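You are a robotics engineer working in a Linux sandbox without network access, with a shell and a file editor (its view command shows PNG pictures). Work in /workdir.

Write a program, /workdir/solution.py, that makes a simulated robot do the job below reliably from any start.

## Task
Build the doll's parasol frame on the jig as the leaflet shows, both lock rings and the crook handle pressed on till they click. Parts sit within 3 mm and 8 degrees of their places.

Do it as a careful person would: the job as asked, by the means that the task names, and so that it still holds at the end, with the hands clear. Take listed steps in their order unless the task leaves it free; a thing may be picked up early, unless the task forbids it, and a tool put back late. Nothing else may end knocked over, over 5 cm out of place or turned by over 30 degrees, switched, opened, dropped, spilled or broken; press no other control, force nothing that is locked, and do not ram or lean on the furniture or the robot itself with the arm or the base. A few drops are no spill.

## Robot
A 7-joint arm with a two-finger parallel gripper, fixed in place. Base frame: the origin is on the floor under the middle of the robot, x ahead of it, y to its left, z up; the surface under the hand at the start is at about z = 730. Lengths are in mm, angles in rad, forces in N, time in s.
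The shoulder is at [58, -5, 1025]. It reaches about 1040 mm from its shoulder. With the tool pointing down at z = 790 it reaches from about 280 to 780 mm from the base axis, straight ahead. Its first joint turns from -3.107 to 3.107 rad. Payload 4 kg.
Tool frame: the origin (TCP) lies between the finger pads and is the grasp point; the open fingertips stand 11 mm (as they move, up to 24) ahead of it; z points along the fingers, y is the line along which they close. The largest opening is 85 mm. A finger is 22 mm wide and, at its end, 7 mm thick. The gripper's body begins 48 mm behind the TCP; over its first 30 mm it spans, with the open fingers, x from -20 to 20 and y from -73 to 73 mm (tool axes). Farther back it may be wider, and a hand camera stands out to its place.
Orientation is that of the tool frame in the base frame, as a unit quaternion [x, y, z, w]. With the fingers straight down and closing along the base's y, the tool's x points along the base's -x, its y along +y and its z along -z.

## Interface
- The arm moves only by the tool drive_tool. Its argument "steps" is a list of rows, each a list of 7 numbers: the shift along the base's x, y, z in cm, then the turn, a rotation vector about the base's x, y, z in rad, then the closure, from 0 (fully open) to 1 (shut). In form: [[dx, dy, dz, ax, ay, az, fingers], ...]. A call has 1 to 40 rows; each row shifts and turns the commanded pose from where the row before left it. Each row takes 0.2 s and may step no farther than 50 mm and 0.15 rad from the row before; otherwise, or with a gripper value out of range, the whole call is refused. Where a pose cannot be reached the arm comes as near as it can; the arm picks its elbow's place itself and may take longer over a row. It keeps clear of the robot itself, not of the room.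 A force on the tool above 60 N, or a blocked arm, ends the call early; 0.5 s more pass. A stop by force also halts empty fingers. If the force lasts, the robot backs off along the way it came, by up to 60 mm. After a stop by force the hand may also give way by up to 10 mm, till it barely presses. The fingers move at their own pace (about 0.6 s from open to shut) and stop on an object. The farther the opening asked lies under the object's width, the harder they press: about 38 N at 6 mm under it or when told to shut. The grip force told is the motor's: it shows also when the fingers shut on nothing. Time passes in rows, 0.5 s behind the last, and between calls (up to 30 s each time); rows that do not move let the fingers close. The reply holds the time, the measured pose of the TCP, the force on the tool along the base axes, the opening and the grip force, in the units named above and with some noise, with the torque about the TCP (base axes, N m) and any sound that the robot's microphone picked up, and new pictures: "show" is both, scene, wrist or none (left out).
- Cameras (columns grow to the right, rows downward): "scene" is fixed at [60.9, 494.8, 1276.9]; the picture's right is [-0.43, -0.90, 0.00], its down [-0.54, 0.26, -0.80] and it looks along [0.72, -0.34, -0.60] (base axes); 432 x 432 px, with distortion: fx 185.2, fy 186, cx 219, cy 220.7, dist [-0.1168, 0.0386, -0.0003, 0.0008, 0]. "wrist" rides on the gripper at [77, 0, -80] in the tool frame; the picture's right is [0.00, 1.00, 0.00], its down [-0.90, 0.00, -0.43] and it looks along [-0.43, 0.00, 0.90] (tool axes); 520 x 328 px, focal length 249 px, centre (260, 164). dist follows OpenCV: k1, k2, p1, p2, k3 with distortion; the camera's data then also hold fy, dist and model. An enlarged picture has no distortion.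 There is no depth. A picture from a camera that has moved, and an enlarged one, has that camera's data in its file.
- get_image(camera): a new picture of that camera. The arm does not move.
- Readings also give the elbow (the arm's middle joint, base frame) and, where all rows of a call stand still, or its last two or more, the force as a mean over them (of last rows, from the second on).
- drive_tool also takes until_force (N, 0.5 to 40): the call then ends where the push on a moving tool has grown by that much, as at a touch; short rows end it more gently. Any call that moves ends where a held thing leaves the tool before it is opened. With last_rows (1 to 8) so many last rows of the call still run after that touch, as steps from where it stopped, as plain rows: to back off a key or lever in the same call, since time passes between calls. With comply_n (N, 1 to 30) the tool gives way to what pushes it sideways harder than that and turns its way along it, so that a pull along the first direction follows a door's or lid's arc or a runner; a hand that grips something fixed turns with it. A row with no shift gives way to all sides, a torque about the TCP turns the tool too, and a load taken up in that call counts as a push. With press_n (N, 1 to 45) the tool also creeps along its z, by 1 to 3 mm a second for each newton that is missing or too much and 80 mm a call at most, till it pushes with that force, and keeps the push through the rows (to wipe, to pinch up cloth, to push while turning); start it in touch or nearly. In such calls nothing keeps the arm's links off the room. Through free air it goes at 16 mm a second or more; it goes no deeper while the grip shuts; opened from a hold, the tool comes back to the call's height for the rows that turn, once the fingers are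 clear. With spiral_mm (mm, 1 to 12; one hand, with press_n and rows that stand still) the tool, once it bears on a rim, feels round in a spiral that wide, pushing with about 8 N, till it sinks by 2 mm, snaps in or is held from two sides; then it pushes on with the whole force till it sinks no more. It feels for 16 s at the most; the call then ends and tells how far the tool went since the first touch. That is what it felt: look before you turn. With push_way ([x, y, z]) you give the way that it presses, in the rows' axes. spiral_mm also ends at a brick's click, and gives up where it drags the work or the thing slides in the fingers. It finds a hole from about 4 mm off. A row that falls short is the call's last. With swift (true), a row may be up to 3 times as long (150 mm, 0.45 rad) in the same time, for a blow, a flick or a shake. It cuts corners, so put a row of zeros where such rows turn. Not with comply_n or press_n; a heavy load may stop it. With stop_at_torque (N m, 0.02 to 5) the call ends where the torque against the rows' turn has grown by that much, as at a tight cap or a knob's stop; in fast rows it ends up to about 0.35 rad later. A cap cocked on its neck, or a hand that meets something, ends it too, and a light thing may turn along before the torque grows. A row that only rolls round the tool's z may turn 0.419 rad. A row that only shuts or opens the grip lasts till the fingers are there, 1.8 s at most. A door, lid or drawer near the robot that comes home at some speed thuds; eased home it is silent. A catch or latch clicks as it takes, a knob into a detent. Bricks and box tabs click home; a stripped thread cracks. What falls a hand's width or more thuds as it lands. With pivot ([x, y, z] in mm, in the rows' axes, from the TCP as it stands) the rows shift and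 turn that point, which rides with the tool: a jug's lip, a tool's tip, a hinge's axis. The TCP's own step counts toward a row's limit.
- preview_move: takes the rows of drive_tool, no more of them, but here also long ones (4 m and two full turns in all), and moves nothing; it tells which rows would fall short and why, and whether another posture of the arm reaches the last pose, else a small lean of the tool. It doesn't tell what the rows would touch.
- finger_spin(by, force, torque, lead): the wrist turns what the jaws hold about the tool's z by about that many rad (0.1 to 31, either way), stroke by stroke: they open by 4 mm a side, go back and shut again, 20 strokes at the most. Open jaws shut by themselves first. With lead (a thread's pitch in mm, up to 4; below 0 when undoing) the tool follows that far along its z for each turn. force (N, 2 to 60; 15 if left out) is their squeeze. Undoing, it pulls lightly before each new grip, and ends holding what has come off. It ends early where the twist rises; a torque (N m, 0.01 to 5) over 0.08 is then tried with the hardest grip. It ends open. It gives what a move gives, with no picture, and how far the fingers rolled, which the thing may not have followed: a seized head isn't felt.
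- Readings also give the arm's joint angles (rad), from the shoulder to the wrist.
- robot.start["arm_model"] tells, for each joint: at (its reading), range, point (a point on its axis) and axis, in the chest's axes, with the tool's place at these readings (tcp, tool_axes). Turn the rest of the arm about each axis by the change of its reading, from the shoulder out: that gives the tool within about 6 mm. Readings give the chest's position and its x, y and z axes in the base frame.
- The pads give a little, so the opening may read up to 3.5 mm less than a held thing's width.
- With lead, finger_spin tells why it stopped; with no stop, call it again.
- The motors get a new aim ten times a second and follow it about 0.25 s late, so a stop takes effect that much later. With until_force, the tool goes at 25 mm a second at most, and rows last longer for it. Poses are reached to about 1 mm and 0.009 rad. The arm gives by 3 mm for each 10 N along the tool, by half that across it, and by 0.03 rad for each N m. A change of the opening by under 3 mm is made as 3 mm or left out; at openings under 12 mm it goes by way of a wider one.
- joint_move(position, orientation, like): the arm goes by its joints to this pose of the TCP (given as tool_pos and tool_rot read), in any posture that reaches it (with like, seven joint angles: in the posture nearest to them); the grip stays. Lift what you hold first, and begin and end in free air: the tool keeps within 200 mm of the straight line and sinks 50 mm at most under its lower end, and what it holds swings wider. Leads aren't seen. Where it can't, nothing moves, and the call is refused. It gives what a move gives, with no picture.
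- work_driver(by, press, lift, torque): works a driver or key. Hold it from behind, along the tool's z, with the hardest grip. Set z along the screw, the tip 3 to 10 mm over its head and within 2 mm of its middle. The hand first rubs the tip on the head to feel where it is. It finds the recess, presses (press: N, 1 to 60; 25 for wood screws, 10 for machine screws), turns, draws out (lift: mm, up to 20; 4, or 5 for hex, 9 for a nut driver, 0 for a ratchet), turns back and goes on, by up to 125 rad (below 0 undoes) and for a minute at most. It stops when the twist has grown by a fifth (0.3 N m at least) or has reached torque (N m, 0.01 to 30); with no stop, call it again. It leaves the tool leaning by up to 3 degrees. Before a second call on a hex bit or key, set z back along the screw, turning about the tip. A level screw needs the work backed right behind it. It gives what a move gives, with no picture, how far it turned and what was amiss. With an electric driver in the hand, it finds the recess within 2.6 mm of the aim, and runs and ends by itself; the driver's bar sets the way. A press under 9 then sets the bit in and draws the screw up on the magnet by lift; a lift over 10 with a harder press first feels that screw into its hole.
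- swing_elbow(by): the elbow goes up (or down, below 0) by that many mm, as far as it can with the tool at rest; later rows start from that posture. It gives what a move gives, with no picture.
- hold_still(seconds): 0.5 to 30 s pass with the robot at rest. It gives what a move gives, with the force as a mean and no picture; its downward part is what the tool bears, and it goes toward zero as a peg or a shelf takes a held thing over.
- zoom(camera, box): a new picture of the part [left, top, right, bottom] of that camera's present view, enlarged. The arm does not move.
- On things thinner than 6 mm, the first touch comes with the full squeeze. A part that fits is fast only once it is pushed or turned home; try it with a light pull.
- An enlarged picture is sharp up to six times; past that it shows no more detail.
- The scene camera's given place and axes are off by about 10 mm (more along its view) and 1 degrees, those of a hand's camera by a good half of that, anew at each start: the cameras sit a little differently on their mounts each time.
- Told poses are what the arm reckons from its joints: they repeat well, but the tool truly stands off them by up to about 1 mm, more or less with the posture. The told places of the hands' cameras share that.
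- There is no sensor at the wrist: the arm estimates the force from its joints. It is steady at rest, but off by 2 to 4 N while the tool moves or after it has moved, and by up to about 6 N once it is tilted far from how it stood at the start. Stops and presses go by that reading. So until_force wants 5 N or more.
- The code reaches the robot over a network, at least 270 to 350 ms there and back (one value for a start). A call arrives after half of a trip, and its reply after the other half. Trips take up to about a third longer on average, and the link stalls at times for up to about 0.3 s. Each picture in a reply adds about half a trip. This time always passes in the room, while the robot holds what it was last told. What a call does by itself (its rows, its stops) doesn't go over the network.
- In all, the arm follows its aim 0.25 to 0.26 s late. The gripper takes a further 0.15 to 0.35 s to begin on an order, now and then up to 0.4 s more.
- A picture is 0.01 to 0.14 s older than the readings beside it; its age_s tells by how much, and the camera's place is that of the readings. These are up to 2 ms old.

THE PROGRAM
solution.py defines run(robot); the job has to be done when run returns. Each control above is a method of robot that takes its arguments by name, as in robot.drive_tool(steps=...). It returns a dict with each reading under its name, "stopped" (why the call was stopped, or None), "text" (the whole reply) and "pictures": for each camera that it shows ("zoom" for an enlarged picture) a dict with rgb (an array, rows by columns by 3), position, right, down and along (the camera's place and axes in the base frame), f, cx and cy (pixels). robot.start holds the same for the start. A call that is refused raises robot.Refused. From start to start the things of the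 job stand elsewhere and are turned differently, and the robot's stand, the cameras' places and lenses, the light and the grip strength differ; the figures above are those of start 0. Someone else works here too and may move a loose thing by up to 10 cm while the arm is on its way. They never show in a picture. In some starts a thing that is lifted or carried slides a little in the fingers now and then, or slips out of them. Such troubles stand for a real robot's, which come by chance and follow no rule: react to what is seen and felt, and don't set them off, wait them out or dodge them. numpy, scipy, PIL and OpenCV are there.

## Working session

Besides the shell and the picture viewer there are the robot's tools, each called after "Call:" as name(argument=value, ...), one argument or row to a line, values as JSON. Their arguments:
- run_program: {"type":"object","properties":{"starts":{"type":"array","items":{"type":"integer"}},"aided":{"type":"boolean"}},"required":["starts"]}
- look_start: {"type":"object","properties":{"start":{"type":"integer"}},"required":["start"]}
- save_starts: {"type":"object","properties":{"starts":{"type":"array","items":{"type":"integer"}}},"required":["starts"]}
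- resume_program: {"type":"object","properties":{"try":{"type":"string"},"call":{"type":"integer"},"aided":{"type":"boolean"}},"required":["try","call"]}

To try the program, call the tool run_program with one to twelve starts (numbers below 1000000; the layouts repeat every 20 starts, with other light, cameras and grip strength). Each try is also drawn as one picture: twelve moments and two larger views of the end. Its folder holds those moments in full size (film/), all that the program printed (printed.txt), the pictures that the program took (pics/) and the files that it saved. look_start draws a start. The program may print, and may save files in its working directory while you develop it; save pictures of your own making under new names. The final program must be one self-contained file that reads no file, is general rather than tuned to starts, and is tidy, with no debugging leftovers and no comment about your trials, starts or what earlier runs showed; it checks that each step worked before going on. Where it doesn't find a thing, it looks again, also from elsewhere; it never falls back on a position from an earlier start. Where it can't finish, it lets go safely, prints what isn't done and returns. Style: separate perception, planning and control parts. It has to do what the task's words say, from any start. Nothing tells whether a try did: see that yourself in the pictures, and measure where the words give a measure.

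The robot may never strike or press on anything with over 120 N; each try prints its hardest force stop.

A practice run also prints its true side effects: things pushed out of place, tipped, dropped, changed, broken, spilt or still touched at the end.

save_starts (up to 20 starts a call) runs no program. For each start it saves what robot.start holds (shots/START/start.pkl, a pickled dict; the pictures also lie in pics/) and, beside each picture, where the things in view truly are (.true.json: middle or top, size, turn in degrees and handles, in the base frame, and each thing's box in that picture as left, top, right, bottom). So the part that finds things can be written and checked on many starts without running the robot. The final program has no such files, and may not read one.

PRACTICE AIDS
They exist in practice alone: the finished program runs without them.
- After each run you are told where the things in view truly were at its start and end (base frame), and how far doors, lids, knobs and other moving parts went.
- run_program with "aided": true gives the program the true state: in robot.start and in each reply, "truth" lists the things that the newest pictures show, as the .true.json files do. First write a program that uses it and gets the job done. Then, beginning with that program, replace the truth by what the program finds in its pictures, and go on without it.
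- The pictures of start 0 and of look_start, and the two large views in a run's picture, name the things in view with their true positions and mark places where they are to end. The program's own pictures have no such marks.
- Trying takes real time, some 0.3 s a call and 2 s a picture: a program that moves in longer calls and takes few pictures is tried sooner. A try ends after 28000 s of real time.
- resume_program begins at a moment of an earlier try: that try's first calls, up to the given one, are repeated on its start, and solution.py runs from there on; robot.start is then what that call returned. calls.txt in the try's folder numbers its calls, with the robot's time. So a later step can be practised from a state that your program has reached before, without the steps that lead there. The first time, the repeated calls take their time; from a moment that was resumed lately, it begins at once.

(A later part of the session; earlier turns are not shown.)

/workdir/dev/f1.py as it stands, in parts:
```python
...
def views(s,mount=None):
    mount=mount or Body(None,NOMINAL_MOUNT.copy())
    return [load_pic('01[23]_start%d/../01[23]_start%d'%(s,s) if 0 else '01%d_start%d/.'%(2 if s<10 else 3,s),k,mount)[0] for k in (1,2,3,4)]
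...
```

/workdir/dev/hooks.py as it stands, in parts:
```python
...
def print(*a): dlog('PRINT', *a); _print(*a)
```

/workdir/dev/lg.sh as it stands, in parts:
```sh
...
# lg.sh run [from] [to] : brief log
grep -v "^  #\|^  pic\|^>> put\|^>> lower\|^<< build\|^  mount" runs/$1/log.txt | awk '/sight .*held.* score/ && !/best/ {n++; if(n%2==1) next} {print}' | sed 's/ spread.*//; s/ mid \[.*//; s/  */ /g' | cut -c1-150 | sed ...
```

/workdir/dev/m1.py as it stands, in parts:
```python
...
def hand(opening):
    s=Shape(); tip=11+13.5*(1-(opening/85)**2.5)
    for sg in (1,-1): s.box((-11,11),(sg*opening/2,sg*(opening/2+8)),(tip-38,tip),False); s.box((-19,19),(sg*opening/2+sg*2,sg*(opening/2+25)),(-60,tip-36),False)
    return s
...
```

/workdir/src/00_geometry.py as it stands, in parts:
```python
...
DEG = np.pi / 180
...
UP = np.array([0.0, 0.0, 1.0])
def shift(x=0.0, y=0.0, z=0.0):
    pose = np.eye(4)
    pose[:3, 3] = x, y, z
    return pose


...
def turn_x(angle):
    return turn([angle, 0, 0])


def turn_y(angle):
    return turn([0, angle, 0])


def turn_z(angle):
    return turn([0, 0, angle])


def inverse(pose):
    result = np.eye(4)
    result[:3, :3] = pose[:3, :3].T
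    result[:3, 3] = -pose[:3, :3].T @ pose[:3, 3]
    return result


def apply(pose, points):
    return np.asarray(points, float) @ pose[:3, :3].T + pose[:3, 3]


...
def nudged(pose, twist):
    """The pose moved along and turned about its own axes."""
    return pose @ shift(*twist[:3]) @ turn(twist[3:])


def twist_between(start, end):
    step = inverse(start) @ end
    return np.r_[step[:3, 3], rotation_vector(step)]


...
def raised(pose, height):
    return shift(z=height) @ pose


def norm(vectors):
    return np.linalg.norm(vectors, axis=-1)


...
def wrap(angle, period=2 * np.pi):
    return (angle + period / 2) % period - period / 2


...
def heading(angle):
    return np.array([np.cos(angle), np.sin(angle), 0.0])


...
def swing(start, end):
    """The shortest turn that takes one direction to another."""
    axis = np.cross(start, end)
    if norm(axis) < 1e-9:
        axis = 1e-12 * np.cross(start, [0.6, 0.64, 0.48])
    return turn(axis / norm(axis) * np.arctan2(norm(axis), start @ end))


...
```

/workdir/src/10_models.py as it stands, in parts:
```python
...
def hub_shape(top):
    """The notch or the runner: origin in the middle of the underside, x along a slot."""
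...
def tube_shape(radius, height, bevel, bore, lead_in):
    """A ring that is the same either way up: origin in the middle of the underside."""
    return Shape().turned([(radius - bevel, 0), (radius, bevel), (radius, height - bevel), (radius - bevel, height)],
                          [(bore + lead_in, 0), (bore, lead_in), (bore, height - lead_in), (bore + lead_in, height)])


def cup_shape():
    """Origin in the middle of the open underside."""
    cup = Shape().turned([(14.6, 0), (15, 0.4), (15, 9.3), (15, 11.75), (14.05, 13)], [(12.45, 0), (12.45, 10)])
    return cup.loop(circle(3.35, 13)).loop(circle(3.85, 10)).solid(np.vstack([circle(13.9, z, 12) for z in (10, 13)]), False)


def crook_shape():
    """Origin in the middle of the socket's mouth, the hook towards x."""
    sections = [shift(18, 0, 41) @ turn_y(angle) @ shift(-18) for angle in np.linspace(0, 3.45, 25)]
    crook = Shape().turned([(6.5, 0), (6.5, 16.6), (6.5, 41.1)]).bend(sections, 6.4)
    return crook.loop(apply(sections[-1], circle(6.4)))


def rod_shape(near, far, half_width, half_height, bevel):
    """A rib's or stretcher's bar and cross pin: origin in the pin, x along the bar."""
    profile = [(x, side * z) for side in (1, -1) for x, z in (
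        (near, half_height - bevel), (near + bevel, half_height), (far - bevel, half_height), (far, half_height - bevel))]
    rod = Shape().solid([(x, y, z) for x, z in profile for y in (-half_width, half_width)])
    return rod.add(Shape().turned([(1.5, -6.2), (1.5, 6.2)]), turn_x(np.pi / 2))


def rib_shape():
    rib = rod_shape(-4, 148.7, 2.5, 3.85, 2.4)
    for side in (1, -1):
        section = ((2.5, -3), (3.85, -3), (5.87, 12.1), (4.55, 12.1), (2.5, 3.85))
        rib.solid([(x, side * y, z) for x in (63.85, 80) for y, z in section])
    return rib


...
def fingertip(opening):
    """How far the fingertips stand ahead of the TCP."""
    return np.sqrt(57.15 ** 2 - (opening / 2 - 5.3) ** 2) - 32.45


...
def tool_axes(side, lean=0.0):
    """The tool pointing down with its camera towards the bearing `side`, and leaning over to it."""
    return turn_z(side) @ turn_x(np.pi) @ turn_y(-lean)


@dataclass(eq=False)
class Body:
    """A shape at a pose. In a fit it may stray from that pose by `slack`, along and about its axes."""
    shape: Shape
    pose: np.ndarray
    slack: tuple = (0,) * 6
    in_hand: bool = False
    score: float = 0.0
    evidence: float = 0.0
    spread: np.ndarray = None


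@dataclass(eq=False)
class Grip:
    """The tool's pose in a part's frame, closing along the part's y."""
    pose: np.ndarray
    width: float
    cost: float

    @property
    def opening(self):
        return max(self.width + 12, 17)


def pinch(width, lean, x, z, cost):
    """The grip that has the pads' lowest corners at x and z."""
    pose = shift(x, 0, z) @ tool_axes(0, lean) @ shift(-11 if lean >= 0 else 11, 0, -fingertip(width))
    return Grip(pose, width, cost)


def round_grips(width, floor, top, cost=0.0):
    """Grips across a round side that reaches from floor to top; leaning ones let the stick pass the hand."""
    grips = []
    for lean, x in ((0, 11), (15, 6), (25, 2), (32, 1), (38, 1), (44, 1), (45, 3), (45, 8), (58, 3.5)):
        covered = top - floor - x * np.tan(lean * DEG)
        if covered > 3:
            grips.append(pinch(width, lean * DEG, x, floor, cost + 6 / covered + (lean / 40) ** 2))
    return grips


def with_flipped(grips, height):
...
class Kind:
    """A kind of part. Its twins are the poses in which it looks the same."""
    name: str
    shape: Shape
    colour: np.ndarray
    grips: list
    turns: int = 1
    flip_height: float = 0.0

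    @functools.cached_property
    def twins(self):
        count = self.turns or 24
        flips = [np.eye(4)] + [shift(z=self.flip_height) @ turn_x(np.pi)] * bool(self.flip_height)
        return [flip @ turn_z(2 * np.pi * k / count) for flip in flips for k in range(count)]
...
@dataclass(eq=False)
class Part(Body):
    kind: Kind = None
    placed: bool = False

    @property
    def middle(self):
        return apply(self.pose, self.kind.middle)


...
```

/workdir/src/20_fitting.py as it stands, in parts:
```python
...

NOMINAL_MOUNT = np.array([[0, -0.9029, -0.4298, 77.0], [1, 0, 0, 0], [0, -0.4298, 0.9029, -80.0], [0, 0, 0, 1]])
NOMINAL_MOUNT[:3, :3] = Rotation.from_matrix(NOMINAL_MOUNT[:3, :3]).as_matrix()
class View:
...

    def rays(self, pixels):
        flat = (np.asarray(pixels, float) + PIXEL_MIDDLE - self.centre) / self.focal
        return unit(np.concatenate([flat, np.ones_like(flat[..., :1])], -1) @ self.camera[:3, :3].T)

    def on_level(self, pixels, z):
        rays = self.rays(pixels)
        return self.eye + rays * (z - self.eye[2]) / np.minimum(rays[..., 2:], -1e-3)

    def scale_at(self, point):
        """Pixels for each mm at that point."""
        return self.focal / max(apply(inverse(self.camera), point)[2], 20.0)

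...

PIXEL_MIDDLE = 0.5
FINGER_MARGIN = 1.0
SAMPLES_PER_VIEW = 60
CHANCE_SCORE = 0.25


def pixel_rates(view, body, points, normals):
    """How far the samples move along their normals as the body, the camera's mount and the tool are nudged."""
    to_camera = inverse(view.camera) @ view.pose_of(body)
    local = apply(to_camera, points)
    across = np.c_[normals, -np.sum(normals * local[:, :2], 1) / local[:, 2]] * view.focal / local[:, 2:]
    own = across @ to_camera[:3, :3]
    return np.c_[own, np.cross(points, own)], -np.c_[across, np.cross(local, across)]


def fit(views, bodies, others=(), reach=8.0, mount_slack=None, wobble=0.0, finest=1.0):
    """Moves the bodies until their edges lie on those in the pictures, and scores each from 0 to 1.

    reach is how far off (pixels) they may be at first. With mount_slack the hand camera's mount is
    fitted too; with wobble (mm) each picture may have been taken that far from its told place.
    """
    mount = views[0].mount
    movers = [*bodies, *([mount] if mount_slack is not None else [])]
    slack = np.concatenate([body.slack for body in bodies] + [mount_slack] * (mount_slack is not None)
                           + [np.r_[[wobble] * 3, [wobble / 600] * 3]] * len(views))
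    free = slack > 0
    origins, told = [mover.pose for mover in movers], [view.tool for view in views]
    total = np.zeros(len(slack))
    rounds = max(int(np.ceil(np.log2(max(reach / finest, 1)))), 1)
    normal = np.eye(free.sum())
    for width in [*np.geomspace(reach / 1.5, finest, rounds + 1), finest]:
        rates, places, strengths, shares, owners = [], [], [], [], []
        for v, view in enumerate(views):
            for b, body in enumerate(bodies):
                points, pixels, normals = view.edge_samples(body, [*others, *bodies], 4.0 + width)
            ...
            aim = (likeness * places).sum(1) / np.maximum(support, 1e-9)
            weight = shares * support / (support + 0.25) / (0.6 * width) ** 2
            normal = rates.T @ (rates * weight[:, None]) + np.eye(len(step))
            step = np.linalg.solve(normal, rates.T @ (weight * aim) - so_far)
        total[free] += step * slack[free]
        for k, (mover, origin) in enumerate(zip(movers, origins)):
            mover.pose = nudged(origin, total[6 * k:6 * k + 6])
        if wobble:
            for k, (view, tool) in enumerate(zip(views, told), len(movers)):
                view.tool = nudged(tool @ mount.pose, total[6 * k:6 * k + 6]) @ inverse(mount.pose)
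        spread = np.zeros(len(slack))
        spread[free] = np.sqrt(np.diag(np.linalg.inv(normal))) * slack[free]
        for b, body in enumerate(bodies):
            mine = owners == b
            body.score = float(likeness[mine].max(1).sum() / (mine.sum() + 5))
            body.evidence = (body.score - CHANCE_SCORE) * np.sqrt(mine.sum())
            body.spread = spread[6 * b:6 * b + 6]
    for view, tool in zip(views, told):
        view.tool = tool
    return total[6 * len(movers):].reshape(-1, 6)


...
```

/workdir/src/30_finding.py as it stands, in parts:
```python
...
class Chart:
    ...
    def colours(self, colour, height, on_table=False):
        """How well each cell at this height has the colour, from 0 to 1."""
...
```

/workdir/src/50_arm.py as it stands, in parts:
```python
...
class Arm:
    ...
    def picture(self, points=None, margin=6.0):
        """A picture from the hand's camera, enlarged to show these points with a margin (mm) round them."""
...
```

```bash
cd /workdir && cp -r src /workdir/dev/src_019 && grep -h "take .*score" runs/015_start4/log.txt runs/019_start*/log.txt | awk '{print $3,$4,$5,$6}' | sed 's/ d$//' | sort | awk '{k=$1; a[k]=a[k]" "$3} END{for(k in a) print k,a[k]}'; grep -h "check_place .*score" runs/015_start4/log.txt runs/019_start{0,7,10}/log.txt | sed 's/ spread.*//; s/  */ /g' | awk '{k=$3; a[k]=a[k]" "$5} END{for(k in a) print k,a[k]}'; grep -h "check_place .*score" runs/015_start4/log.txt | sed 's/ spread.*//; s/  */ /g' | cut -c1-110;  grep -h "<< lower\|<< press" runs/015_start4/log.txt | tr '\n' ' ' | sed 's/<< //g; s/ended //g; s/\[\]//g'
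```

```text
runner  0.81
crookhandle  0.80
stretcher  0.83 0.85 0.85 0.85 0.86 0.87
notch  0.68 0.77 0.80 0.83 0.84
tipcup  0.50
rib  0.75 0.79 0.79 0.80 0.80 0.81 0.83 0.84 0.85 0.85 0.85 0.85 0.86 0.86 0.86 0.86 0.86 0.87 0.88 0.88 0.88 0.88 0.89 0.89 0.89 0.90 0.90 0.90 0.91 0.91 0.94
lockring  0.61 0.70 0.70 0.71 0.78 0.79
sleeve  0.75
collar  0.84
crookhandle  0.63
runner  0.81
stretcher  0.73 0.84 0.82 0.80 0.87 0.76
notch  0.82 0.86 0.72 0.83
tipcup  0.55
rib  0.91 0.88 0.86 0.89 0.87 0.85 0.93 0.95 0.90 0.92 0.92 0.83 0.80 0.77 0.80 0.87 0.79 0.93 0.89 0.88 0.91
lockring  0.79 0.73
collar  0.79
sleeve  0.74
fit15 check_place notch score 0.82 d [-0.09 0.44 -0.25 -0.04 -0.04 -0.15]
fit20 check_place rib score 0.91 d [ 0.07 0.11 1.32 0.5 0.07 -0.3 ]
fit25 check_place rib score 0.88 d [ 0.3 0.24 0.2 0.58 0.15 -0.28]
fit30 check_place rib score 0.86 d [ 0.42 -0.16 -0.06 0.62 0.44 -0.07]
fit35 check_place rib score 0.89 d [-0.13 0.08 1.09 0.43 0.57 -0.27]
fit40 check_place rib score 0.87 d [ 0.06 -0.24 1.22 0.41 0.04 0.01]
fit45 check_place rib score 0.85 d [-0.14 0.46 0.87 0.32 0.17 -0.08]
fit50 check_place lockring score 0.79 d [ 0.73 -0.04 0.51 0.02 -0.05 0. ]
fit55 check_place sleeve score 0.74 d [ 1.51 -0.07 1.08 -0.07 0.69 0. ]
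fit60 check_place runner score 0.81 d [ 0.04 0.08 -0.22 -0.06 -0.07 0.11]
fit65 check_place stretcher score 0.73 d [-0.18 -0.51 -0.42 0.04 0.06 0.18]
fit70 check_place stretcher score 0.84 d [ 0.12 0.26 -0.27 0.73 -0.81 0.04]
fit75 check_place stretcher score 0.82 d [ 0.29 -0.15 1.61 0.22 -0.37 -0.26]
fit80 check_place stretcher score 0.80 d [-0.26 0.03 -0.63 0.58 -0.44 -0.02]
fit85 check_place stretcher score 0.87 d [-0.11 -0.58 -0.43 0.11 -0.29 0.09]
fit90 check_place stretcher score 0.76 d [ 0.66 0.04 1.05 0.02 -1.13 0.03]
fit95 check_place lockring score 0.73 d [ 0.43 0.27 0.6 0.01 -0.04 0. ]
fit100 check_place tipcup score 0.55 d [-0.78 -0.41 -1.49 -0.28 2.59 -0. ]
fit105 check_place collar score 0.79 d [ 0.69 0.09 1.83 -0.19 0.22 0. ]
fit113 check_place crookhandle score 0.63 d [-0.18 0.61 -2.09 1.21 1.89 5.78]
lower -0.4  lower -0.3  lower -0.1  lower -0.3  lower -0.4  lower 0.4  lower -0.6  lower -1.1 ['heard: snap'] lower 0.2  lower -0.3  lower -0.4  lower 0.5  lower 1.0  lower 0.4  lower 0.6  lower 0.4  lower -0.6 ['heard: snap'] lower -1.5  lower 0.5  lower -1.7  
```

```bash
cd /workdir && python3 - <<'E'
import re
p='src/10_models.py'; s=open(p).read()
a=s.index('@dataclass(eq=False)\nclass Grip:'); b=s.index('@dataclass(eq=False)\nclass Part(Body):')
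new='''@dataclass(eq=False)
class Grip:
    """The tool's pose in a part's frame. A part that is gripped askew may settle into another grip."""
    pose: np.ndarray
    width: float
    cost: float
    play: float = 12.0
    settled: "Grip" = None

    @property
    def opening(self):
        return max(self.width + self.play, 12.5)

    def moved(self, before=np.eye(4), after=np.eye(4), cost=0.0):
        return Grip(before @ self.pose @ after, self.width, self.cost + cost, self.play,
                    self.settled and self.settled.moved(before, after))


def pinch(width, lean, x, z, cost, play=12.0):
    """The grip, closing along y, that has the pads' lowest corners at x and z."""
    pose = shift(x, 0, z) @ tool_axes(0, lean) @ shift(-11 if lean >= 0 else 11, 0, -fingertip(width))
    return Grip(pose, width, cost, play)


def round_grips(width, floor, top, cost=0.0):
    """Grips across a round side that reaches from floor to top; leaning ones let the stick pass the hand."""
    grips = []
    for lean, x in ((0, 11), (15, 6), (25, 2), (32, 1), (38, 1), (44, 1), (45, 3), (45, 8), (58, 3.5)):
        covered = top - floor - x * np.tan(lean * DEG)
        if covered > 3:
            grips.append(pinch(width, lean * DEG, x, floor, cost + 6 / covered + (lean / 40) ** 2))
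    return grips


def with_flipped(grips, height):
    """Adds the grips that take the part from its other end."""
    return grips + [grip.moved(shift(z=height) @ turn_x(np.pi), cost=1) for grip in grips]


def with_reversed(grips, cost):
    """Adds the same grips with the camera on the other side."""
    return grips + [grip.moved(after=turn_z(np.pi), cost=cost) for grip in grips]


def crook_grips():
    """Grips over the hook of a standing crook, and across the shaft of a lying one."""
    over = [pinch(13, lean * DEG, x, 33, abs(lean) / 30) for lean, x in ((0, 15), (15, 9), (-15, -7), (30, 3), (-30, -3))]
    across = [pinch(13, lean * DEG, 3, 9, 2).moved(turn_z(side * np.pi / 2)) for lean in (45, 55, 75) for side in (1, -1)]
    return with_reversed(over, -0.3) + with_reversed(across, 1)


# Colours are ranges of brightness, hue (degrees, from yellow towards red) and chroma; see View.tint.
ANY = ((-9, 9), (-180, 180), (0, 9))
TABLE_TOP = ((-0.5, 0.2), (-53, -37), (0.12, 0.19))
WOOD = ((-1.0, 0.3), (28, 38), (0.33, 0.48))
BAMBOO = ((-0.9, 0.5), (15, 23), (0.32, 0.6))
BLUE = ((-0.8, 0.0), (-143, -127), (0.2, 0.35))
WHITE = ((0.2, 0.8), (-180, 180), (0, 0.07))
BLACK = ((-2.5, -0.7), (-180, 180), (0, 0.12))
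GREEN = ((-1.7, -0.4), (-64, -44), (0.35, 0.85))
GOLD = ((-1.2, 0.5), (5, 18), (0.7, 1.8))
RED = ((-1.3, 0.0), (68, 96), (0.6, 1.4))
BROWN = ((-1.4, -0.45), (39, 60), (0.3, 0.7))


@dataclass(eq=False)
class Kind:
    """A kind of part. It looks the same after each of so many turns (0: after any), and perhaps flipped over."""
    name: str
    shape: Shape
    colour: tuple
    grips: list
    turns: int = 1
    flip_height: float = None

    @functools.cached_property
    def twins(self):
        """The poses in which the part looks the same."""
        count = self.turns or 24
        flips = [np.eye(4)] + ([] if self.flip_height is None else [shift(z=self.flip_height) @ turn_x(np.pi)])
        return [flip @ turn_z(2 * np.pi * k / count) for flip in flips for k in range(count)]

    @functools.cached_property
    def middle(self):
        return (self.shape.corners.min(0) + self.shape.corners.max(0)) / 2

    @functools.cached_property
    def radius(self):
        return norm(self.shape.corners - self.middle).max()

    @functools.cached_property
    def paint(self):
        """The part's colours, each with points that show it and with its weight."""
        return [(self.colour, np.array([corners.mean(0) for _, corners in self.shape.solids]), 1.0)]

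    def grips_at(self, pose):
        return self.grips

    def resting(self, pose):
        """The part turned as in the pose, with its middle over the origin and its lowest point at z = 0."""
        pose = shift(*-apply(pose, self.middle)) @ pose
        return raised(pose, -apply(pose, self.shape.corners)[:, 2].min())

    @functools.cached_property
    def lies(self):
        """The distinct ways in which the part may lie or lean."""
        ups, symmetries = [], np.array(self.twins)[:, :3, :3]
        for tilt, spin in itertools.product(np.arange(0, 181, 15) * DEG, np.arange(0, 360, 15) * DEG):
            up = np.sin(tilt) * heading(spin) + np.cos(tilt) * UP
            if all((symmetries @ up @ other).max() < np.cos(9 * DEG) for other in ups):
                ups.append(up)
        return [pose for pose in (self.resting(swing(up, UP)) for up in ups) if apply(pose, self.middle)[2] < 35]


@dataclass(eq=False)
class Rod(Kind):
    """A rib or a stretcher: its bar's tip and section, where it is best gripped, at which leans, and its brass."""
    tip: float = 0.0
    section: tuple = ()
    holds: tuple = ()
    leans: tuple = ()
    brass: tuple = ()

    @functools.cached_property
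    def paint(self):
        return [(self.colour, np.linspace([2, 0, 0], [self.tip - 2, 0, 0], 24), 0.7), (GOLD, np.array(self.brass), 0.3)]

    def grips_at(self, pose):
        """Grips across the faces that are nearest to upright, with the pads flat on them or nearer to upright."""
        roll, grips = np.arctan2(-pose[2, 1], pose[2, 2]), []
        for quarter in range(4):
            askew = wrap(roll - quarter * np.pi / 2)
            shares = (0,) if abs(askew) < 3 * DEG else (0, 1) if abs(askew) < 14 * DEG else (0, 0.5, 1)
            for share, x, lean, under in itertools.product(shares, self.holds, self.leans, (4, -0.9)):
                if abs(askew) < 55 * DEG:
                    grips.append(self._grip(quarter, share * askew, x, lean * DEG, under))
        return with_reversed(grips, 1.5)

    def _grip(self, quarter, askew, x, lean, under):
        across, upright = self.section[::-1] if quarter % 2 else self.section
        cosine, sine = np.cos(askew), abs(np.sin(askew))
        cost = min(abs(x - self.holds[0]) / 20, 1.2) + 1.5 * (under < 0) + 5 * sine + (quarter % 2) * abs(lean) / 0.3
        flat = pinch(across, lean, x + np.copysign(11, lean), -(upright * cosine + across * sine) / 2 - under, cost,
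                     7.0 if quarter % 2 else 12.0).moved(turn_x(quarter * np.pi / 2))
        return Grip(turn_x(askew) @ flat.pose, across * cosine + upright * sine, cost, flat.play, flat if askew else None)


PIN_ENDS = ((0, 4.6, 0), (0, -4.6, 0))
HUB_RIM_GRIPS = with_flipped(round_grips(50.1, 1.5, 12, 0.8), 14.5)
NOTCH = Kind("notch", hub_shape(24), BLACK, round_grips(21, 15.5, 23) + HUB_RIM_GRIPS, 6)
RUNNER = Kind("runner", hub_shape(44), GREEN, round_grips(21, 22, 43) + HUB_RIM_GRIPS, 6)
RING = Kind("lock ring", tube_shape(25, 8, 1, 10.75, 1.4), WHITE, round_grips(50, 1.2, 7), 0, 8)
SLEEVE = Kind("sleeve", tube_shape(8.8, 22, 0.5, 5.35, 1.15), GOLD, round_grips(17.6, 4, 21.5), 0, 22)
CUP = Kind("tip cup", cup_shape(), GOLD, with_flipped(round_grips(30, 1.5, 12.5), 13) + round_grips(30, 4, 12.5), 0)
COLLAR = Kind("collar", tube_shape(8.95, 11, 2.2, 3.3, 1.05), RED, round_grips(17.8, 1.2, 8.8), 0, 11)
CROOK = Kind("crook handle", crook_shape(), BROWN, crook_grips())
RIB = Rod("rib", rib_shape(), BAMBOO, [], 1, None, 148.7, (5, 7.7), (50, 44, 22, 100, 120, 141), (8, 4, 0, -12, -22, -32, -42),
          (*PIN_ENDS, *((x, y, 8.5) for x in (68, 76) for y in (-4.6, 4.6))))
STRETCHER = Rod("stretcher", rod_shape(-3, 86.2, 1.95, 2.9, 1.8), RED, [], 1, 0, 86.2, (3.9, 5.8), (47, 43, 39, 20, 62, 79),
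                (-20, -25, -15, -32, 0, 12), PIN_ENDS)


'''
s=s[:a]+new+s[b:]
s=s.replace('    colour: np.ndarray\n    level','    colour: tuple\n    level')
s=s.replace('''class Part(Body):
    kind: Kind = None
    placed: bool = False
''','''class Part(Body):
    kind: Kind = None
''')
open(p,'w').write(s)

p='src/20_fitting.py'; s=open(p).read()
a=s.index('NOMINAL_MOUNT = np.array'); b=s.index('    def rays(self, pixels):')
new='''NOMINAL_MOUNT = shift(77, 0, -80) @ turn_y(-25.45 * DEG) @ turn_z(np.pi / 2)
TABLE_CAST = 0.11
PIXEL_MIDDLE = 0.5
FINGER_MARGIN = 1.0
SAMPLES_PER_VIEW = 60
CHANCE_SCORE = 0.25


class Lens:
    """The hand's camera: its told place on the tool, how it truly stands off that, and the table's tone in it."""

    def __init__(self):
        self.told_places = []
        self.pose = np.eye(4)
        self.table_tone = None

    @property
    def told(self):
        return nudged(NOMINAL_MOUNT, np.median(self.told_places, 0))

    def note(self, tool, picture):
        self.told_places.append(twist_between(tool @ NOMINAL_MOUNT, told_camera(picture)))

    def balance(self, views):
        """Takes the green table top in these views as the measure of all colours."""
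        tones = np.vstack([view.logs[::3, ::3].reshape(-1, 3) for view in views])
        green = (tones[:, 0] > 4) & (tones[:, 1:].max(1) < 0.02) & (np.abs(tones[:, 1:].sum(1) + 2 * TABLE_CAST) < 0.14)
        self.table_tone = np.median(tones[green] if green.any() else tones, 0)


def told_camera(picture):
    pose = shift(*picture["position"])
    pose[:3, :3] = Rotation.from_matrix(np.c_[picture["right"], picture["down"], picture["along"]]).as_matrix()
    return pose


class View:
    """A picture of the hand's camera, without distortion."""

    def __init__(self, picture, lens, opening):
        self.focal, self.centre = picture["f"], np.array([picture["cx"], picture["cy"]], float)
        self.matrix = np.vstack([np.c_[self.focal * np.eye(2), self.centre - PIXEL_MIDDLE], UP])
        self.rgb = np.ascontiguousarray(picture["rgb"])
        if picture.get("dist") is not None and np.any(picture["dist"]):
            bent = self.matrix @ np.diag([1, picture.get("fy", self.focal) / self.focal, 1])
            self.rgb = cv2.undistort(self.rgb, bent, np.asarray(picture["dist"], float), None, self.matrix)
        self.size = np.array(self.rgb.shape[1::-1])
        self.lens, self.told = lens, told_camera(picture)
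        self.tool = self.told @ inverse(lens.told)
        self.fingers = [Body(shape(round(opening)), np.eye(4), in_hand=True) for shape in (pads_shape, links_shape)]
        self.tone = cv2.GaussianBlur(np.sqrt(self.rgb.astype(np.float32) + 6), (0, 0), 0.8)
        self.noise = 0.02 + float(np.median(norm(np.diff(self.tone[::4], axis=1))))
        self._likeness = {}

    @property
    def camera(self):
        return self.told @ self.lens.pose

    @property
    def eye(self):
        return self.camera[:3, 3]

    @property
    def logs(self):
        """Logarithms of each pixel's brightness, and of its red and its blue over its green."""
        red, green, blue = np.log(cv2.GaussianBlur(self.rgb.astype(np.float32), (0, 0), 0.6) + 4).transpose(2, 0, 1)
        return np.dstack([(red + green + blue) / 3, red - green, blue - green])

    @functools.cached_property
    def tint(self):
        """Each pixel's brightness against the table top, and its hue and chroma with the light's cast taken out."""
        brightness, red, blue = (self.logs - self.lens.table_tone).transpose(2, 0, 1)
        return brightness, np.arctan2(red - TABLE_CAST, TABLE_CAST - blue), np.hypot(red - TABLE_CAST, TABLE_CAST - blue)

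    def likeness(self, colour):
        """How well each pixel has the colour, from 0 to 1."""
        if colour not in self._likeness:
            (brightness, hue, chroma), ranges = self.tint, np.array(colour) * [[1], [DEG], [1]]
            middle, half = ranges.mean(1), np.ptp(ranges, axis=1) / 2
            offs = ((np.abs(brightness - middle[0]) - half[0]) / 0.15,
                    (np.abs(wrap(hue - middle[1])) - half[1]) * chroma / (0.008 + 0.015 * chroma),
                    (np.abs(chroma - middle[2]) - half[2]) / (0.02 + 0.05 * chroma))
            self._likeness[colour] = np.exp(-0.5 * sum(np.maximum(off, 0) ** 2 for off in offs)).astype(np.float32)
        return self._likeness[colour]

    def uncovered(self, bodies=()):
        """The pixels that look well down, past the fingers and the given bodies."""
        grid = np.dstack(np.meshgrid(*(np.linspace(0, size, 12) for size in self.size)))
        mask = (cv2.resize(self.rays(grid)[..., 2], tuple(self.size)) < -0.3).astype(np.uint8)
        for body in [*bodies, *self.fingers]:
            pose = self.pose_of(body)
            for _, corners in body.shape.solids:
                corners = apply(pose, corners)
                corners = corners[apply(inverse(self.camera), corners)[:, 2] > 5]
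                if len(corners):
                    outline = cv2.convexHull(np.round(np.clip(self.project(corners), -4000, 4000)).astype(np.int32))
                    cv2.fillConvexPoly(mask, outline, 0)
                    cv2.polylines(mask, [outline], True, 0, 1 + round(2.5 * min(self.scale_at(corners[0]), 6)))
        return mask.astype(np.float32)

    def pose_of(self, body):
        return self.tool @ body.pose if body.in_hand else body.pose

    def project(self, points):
        local = apply(inverse(self.camera), points)
        return self.centre + self.focal * local[..., :2] / np.maximum(local[..., 2:], 1.0) - PIXEL_MIDDLE

'''
s=s[:a]+new+s[b:]
s=s.replace('''    def on_level(self, pixels, z):
        rays = self.rays(pixels)
        return self.eye + rays * (z - self.eye[2]) / np.minimum(rays[..., 2:], -1e-3)

''','')
s=s.replace('''PIXEL_MIDDLE = 0.5
FINGER_MARGIN = 1.0
SAMPLES_PER_VIEW = 60
CHANCE_SCORE = 0.25


def pixel_rates''','def pixel_rates')
s=s.replace('''as the body, the camera's mount and the tool are nudged."""''','''as the body and as the camera is nudged."""''')
s=s.replace('''With mount_slack the hand camera's mount is
    fitted too;''','''With lens_slack the camera's place on the hand is
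    fitted too;''').replace('mount_slack','lens_slack')
s=s.replace('''    mount = views[0].mount
    movers = [*bodies, *([mount] if''','''    lens = views[0].lens
    movers = [*bodies, *([lens] if''')
s=s.replace("[view.tool for view in views]","[view.told for view in views]")
s=s.replace('''            for k, (view, tool) in enumerate(zip(views, told), len(movers)):
                view.tool = nudged(tool @ mount.pose, total[6 * k:6 * k + 6]) @ inverse(mount.pose)''','''            for k, (view, place) in enumerate(zip(views, told), len(movers)):
                view.told = nudged(place @ lens.pose, total[6 * k:6 * k + 6]) @ inverse(lens.pose)''')
s=s.replace('''    for view, tool in zip(views, told):
        view.tool = tool
    return total[6 * len(movers):].reshape(-1, 6)
''','''    for view, place in zip(views, told):
        view.told = place
''')
open(p,'w').write(s)
E
python3 - <<'E'
exec(open('/workdir/src/00_geometry.py').read())
print((shift(77, 0, -80) @ turn_y(-25.45 * DEG) @ turn_z(np.pi / 2)).round(4))
E
grep -n "spread" src/*.py
```

```text
[[  0.      -0.903   -0.4297  77.    ]
 [  1.       0.       0.       0.    ]
 [  0.      -0.4297   0.903  -80.    ]
 [  0.       0.       0.       1.    ]]
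src/10_models.py:174:    spread: np.ndarray = None
src/20_fitting.py:215:                body.score, body.evidence, body.spread = 0.0, 0.0, np.array(body.slack, float)
src/20_fitting.py:232:        spread = np.zeros(len(slack))
src/20_fitting.py:233:        spread[free] = np.sqrt(np.diag(np.linalg.inv(normal))) * slack[free]
src/20_fitting.py:238:            body.spread = spread[6 * b:6 * b + 6]
src/20_fitting.py:250:    body.pose, body.score, body.evidence, body.spread = best.pose, best.score, best.evidence, best.spread
```

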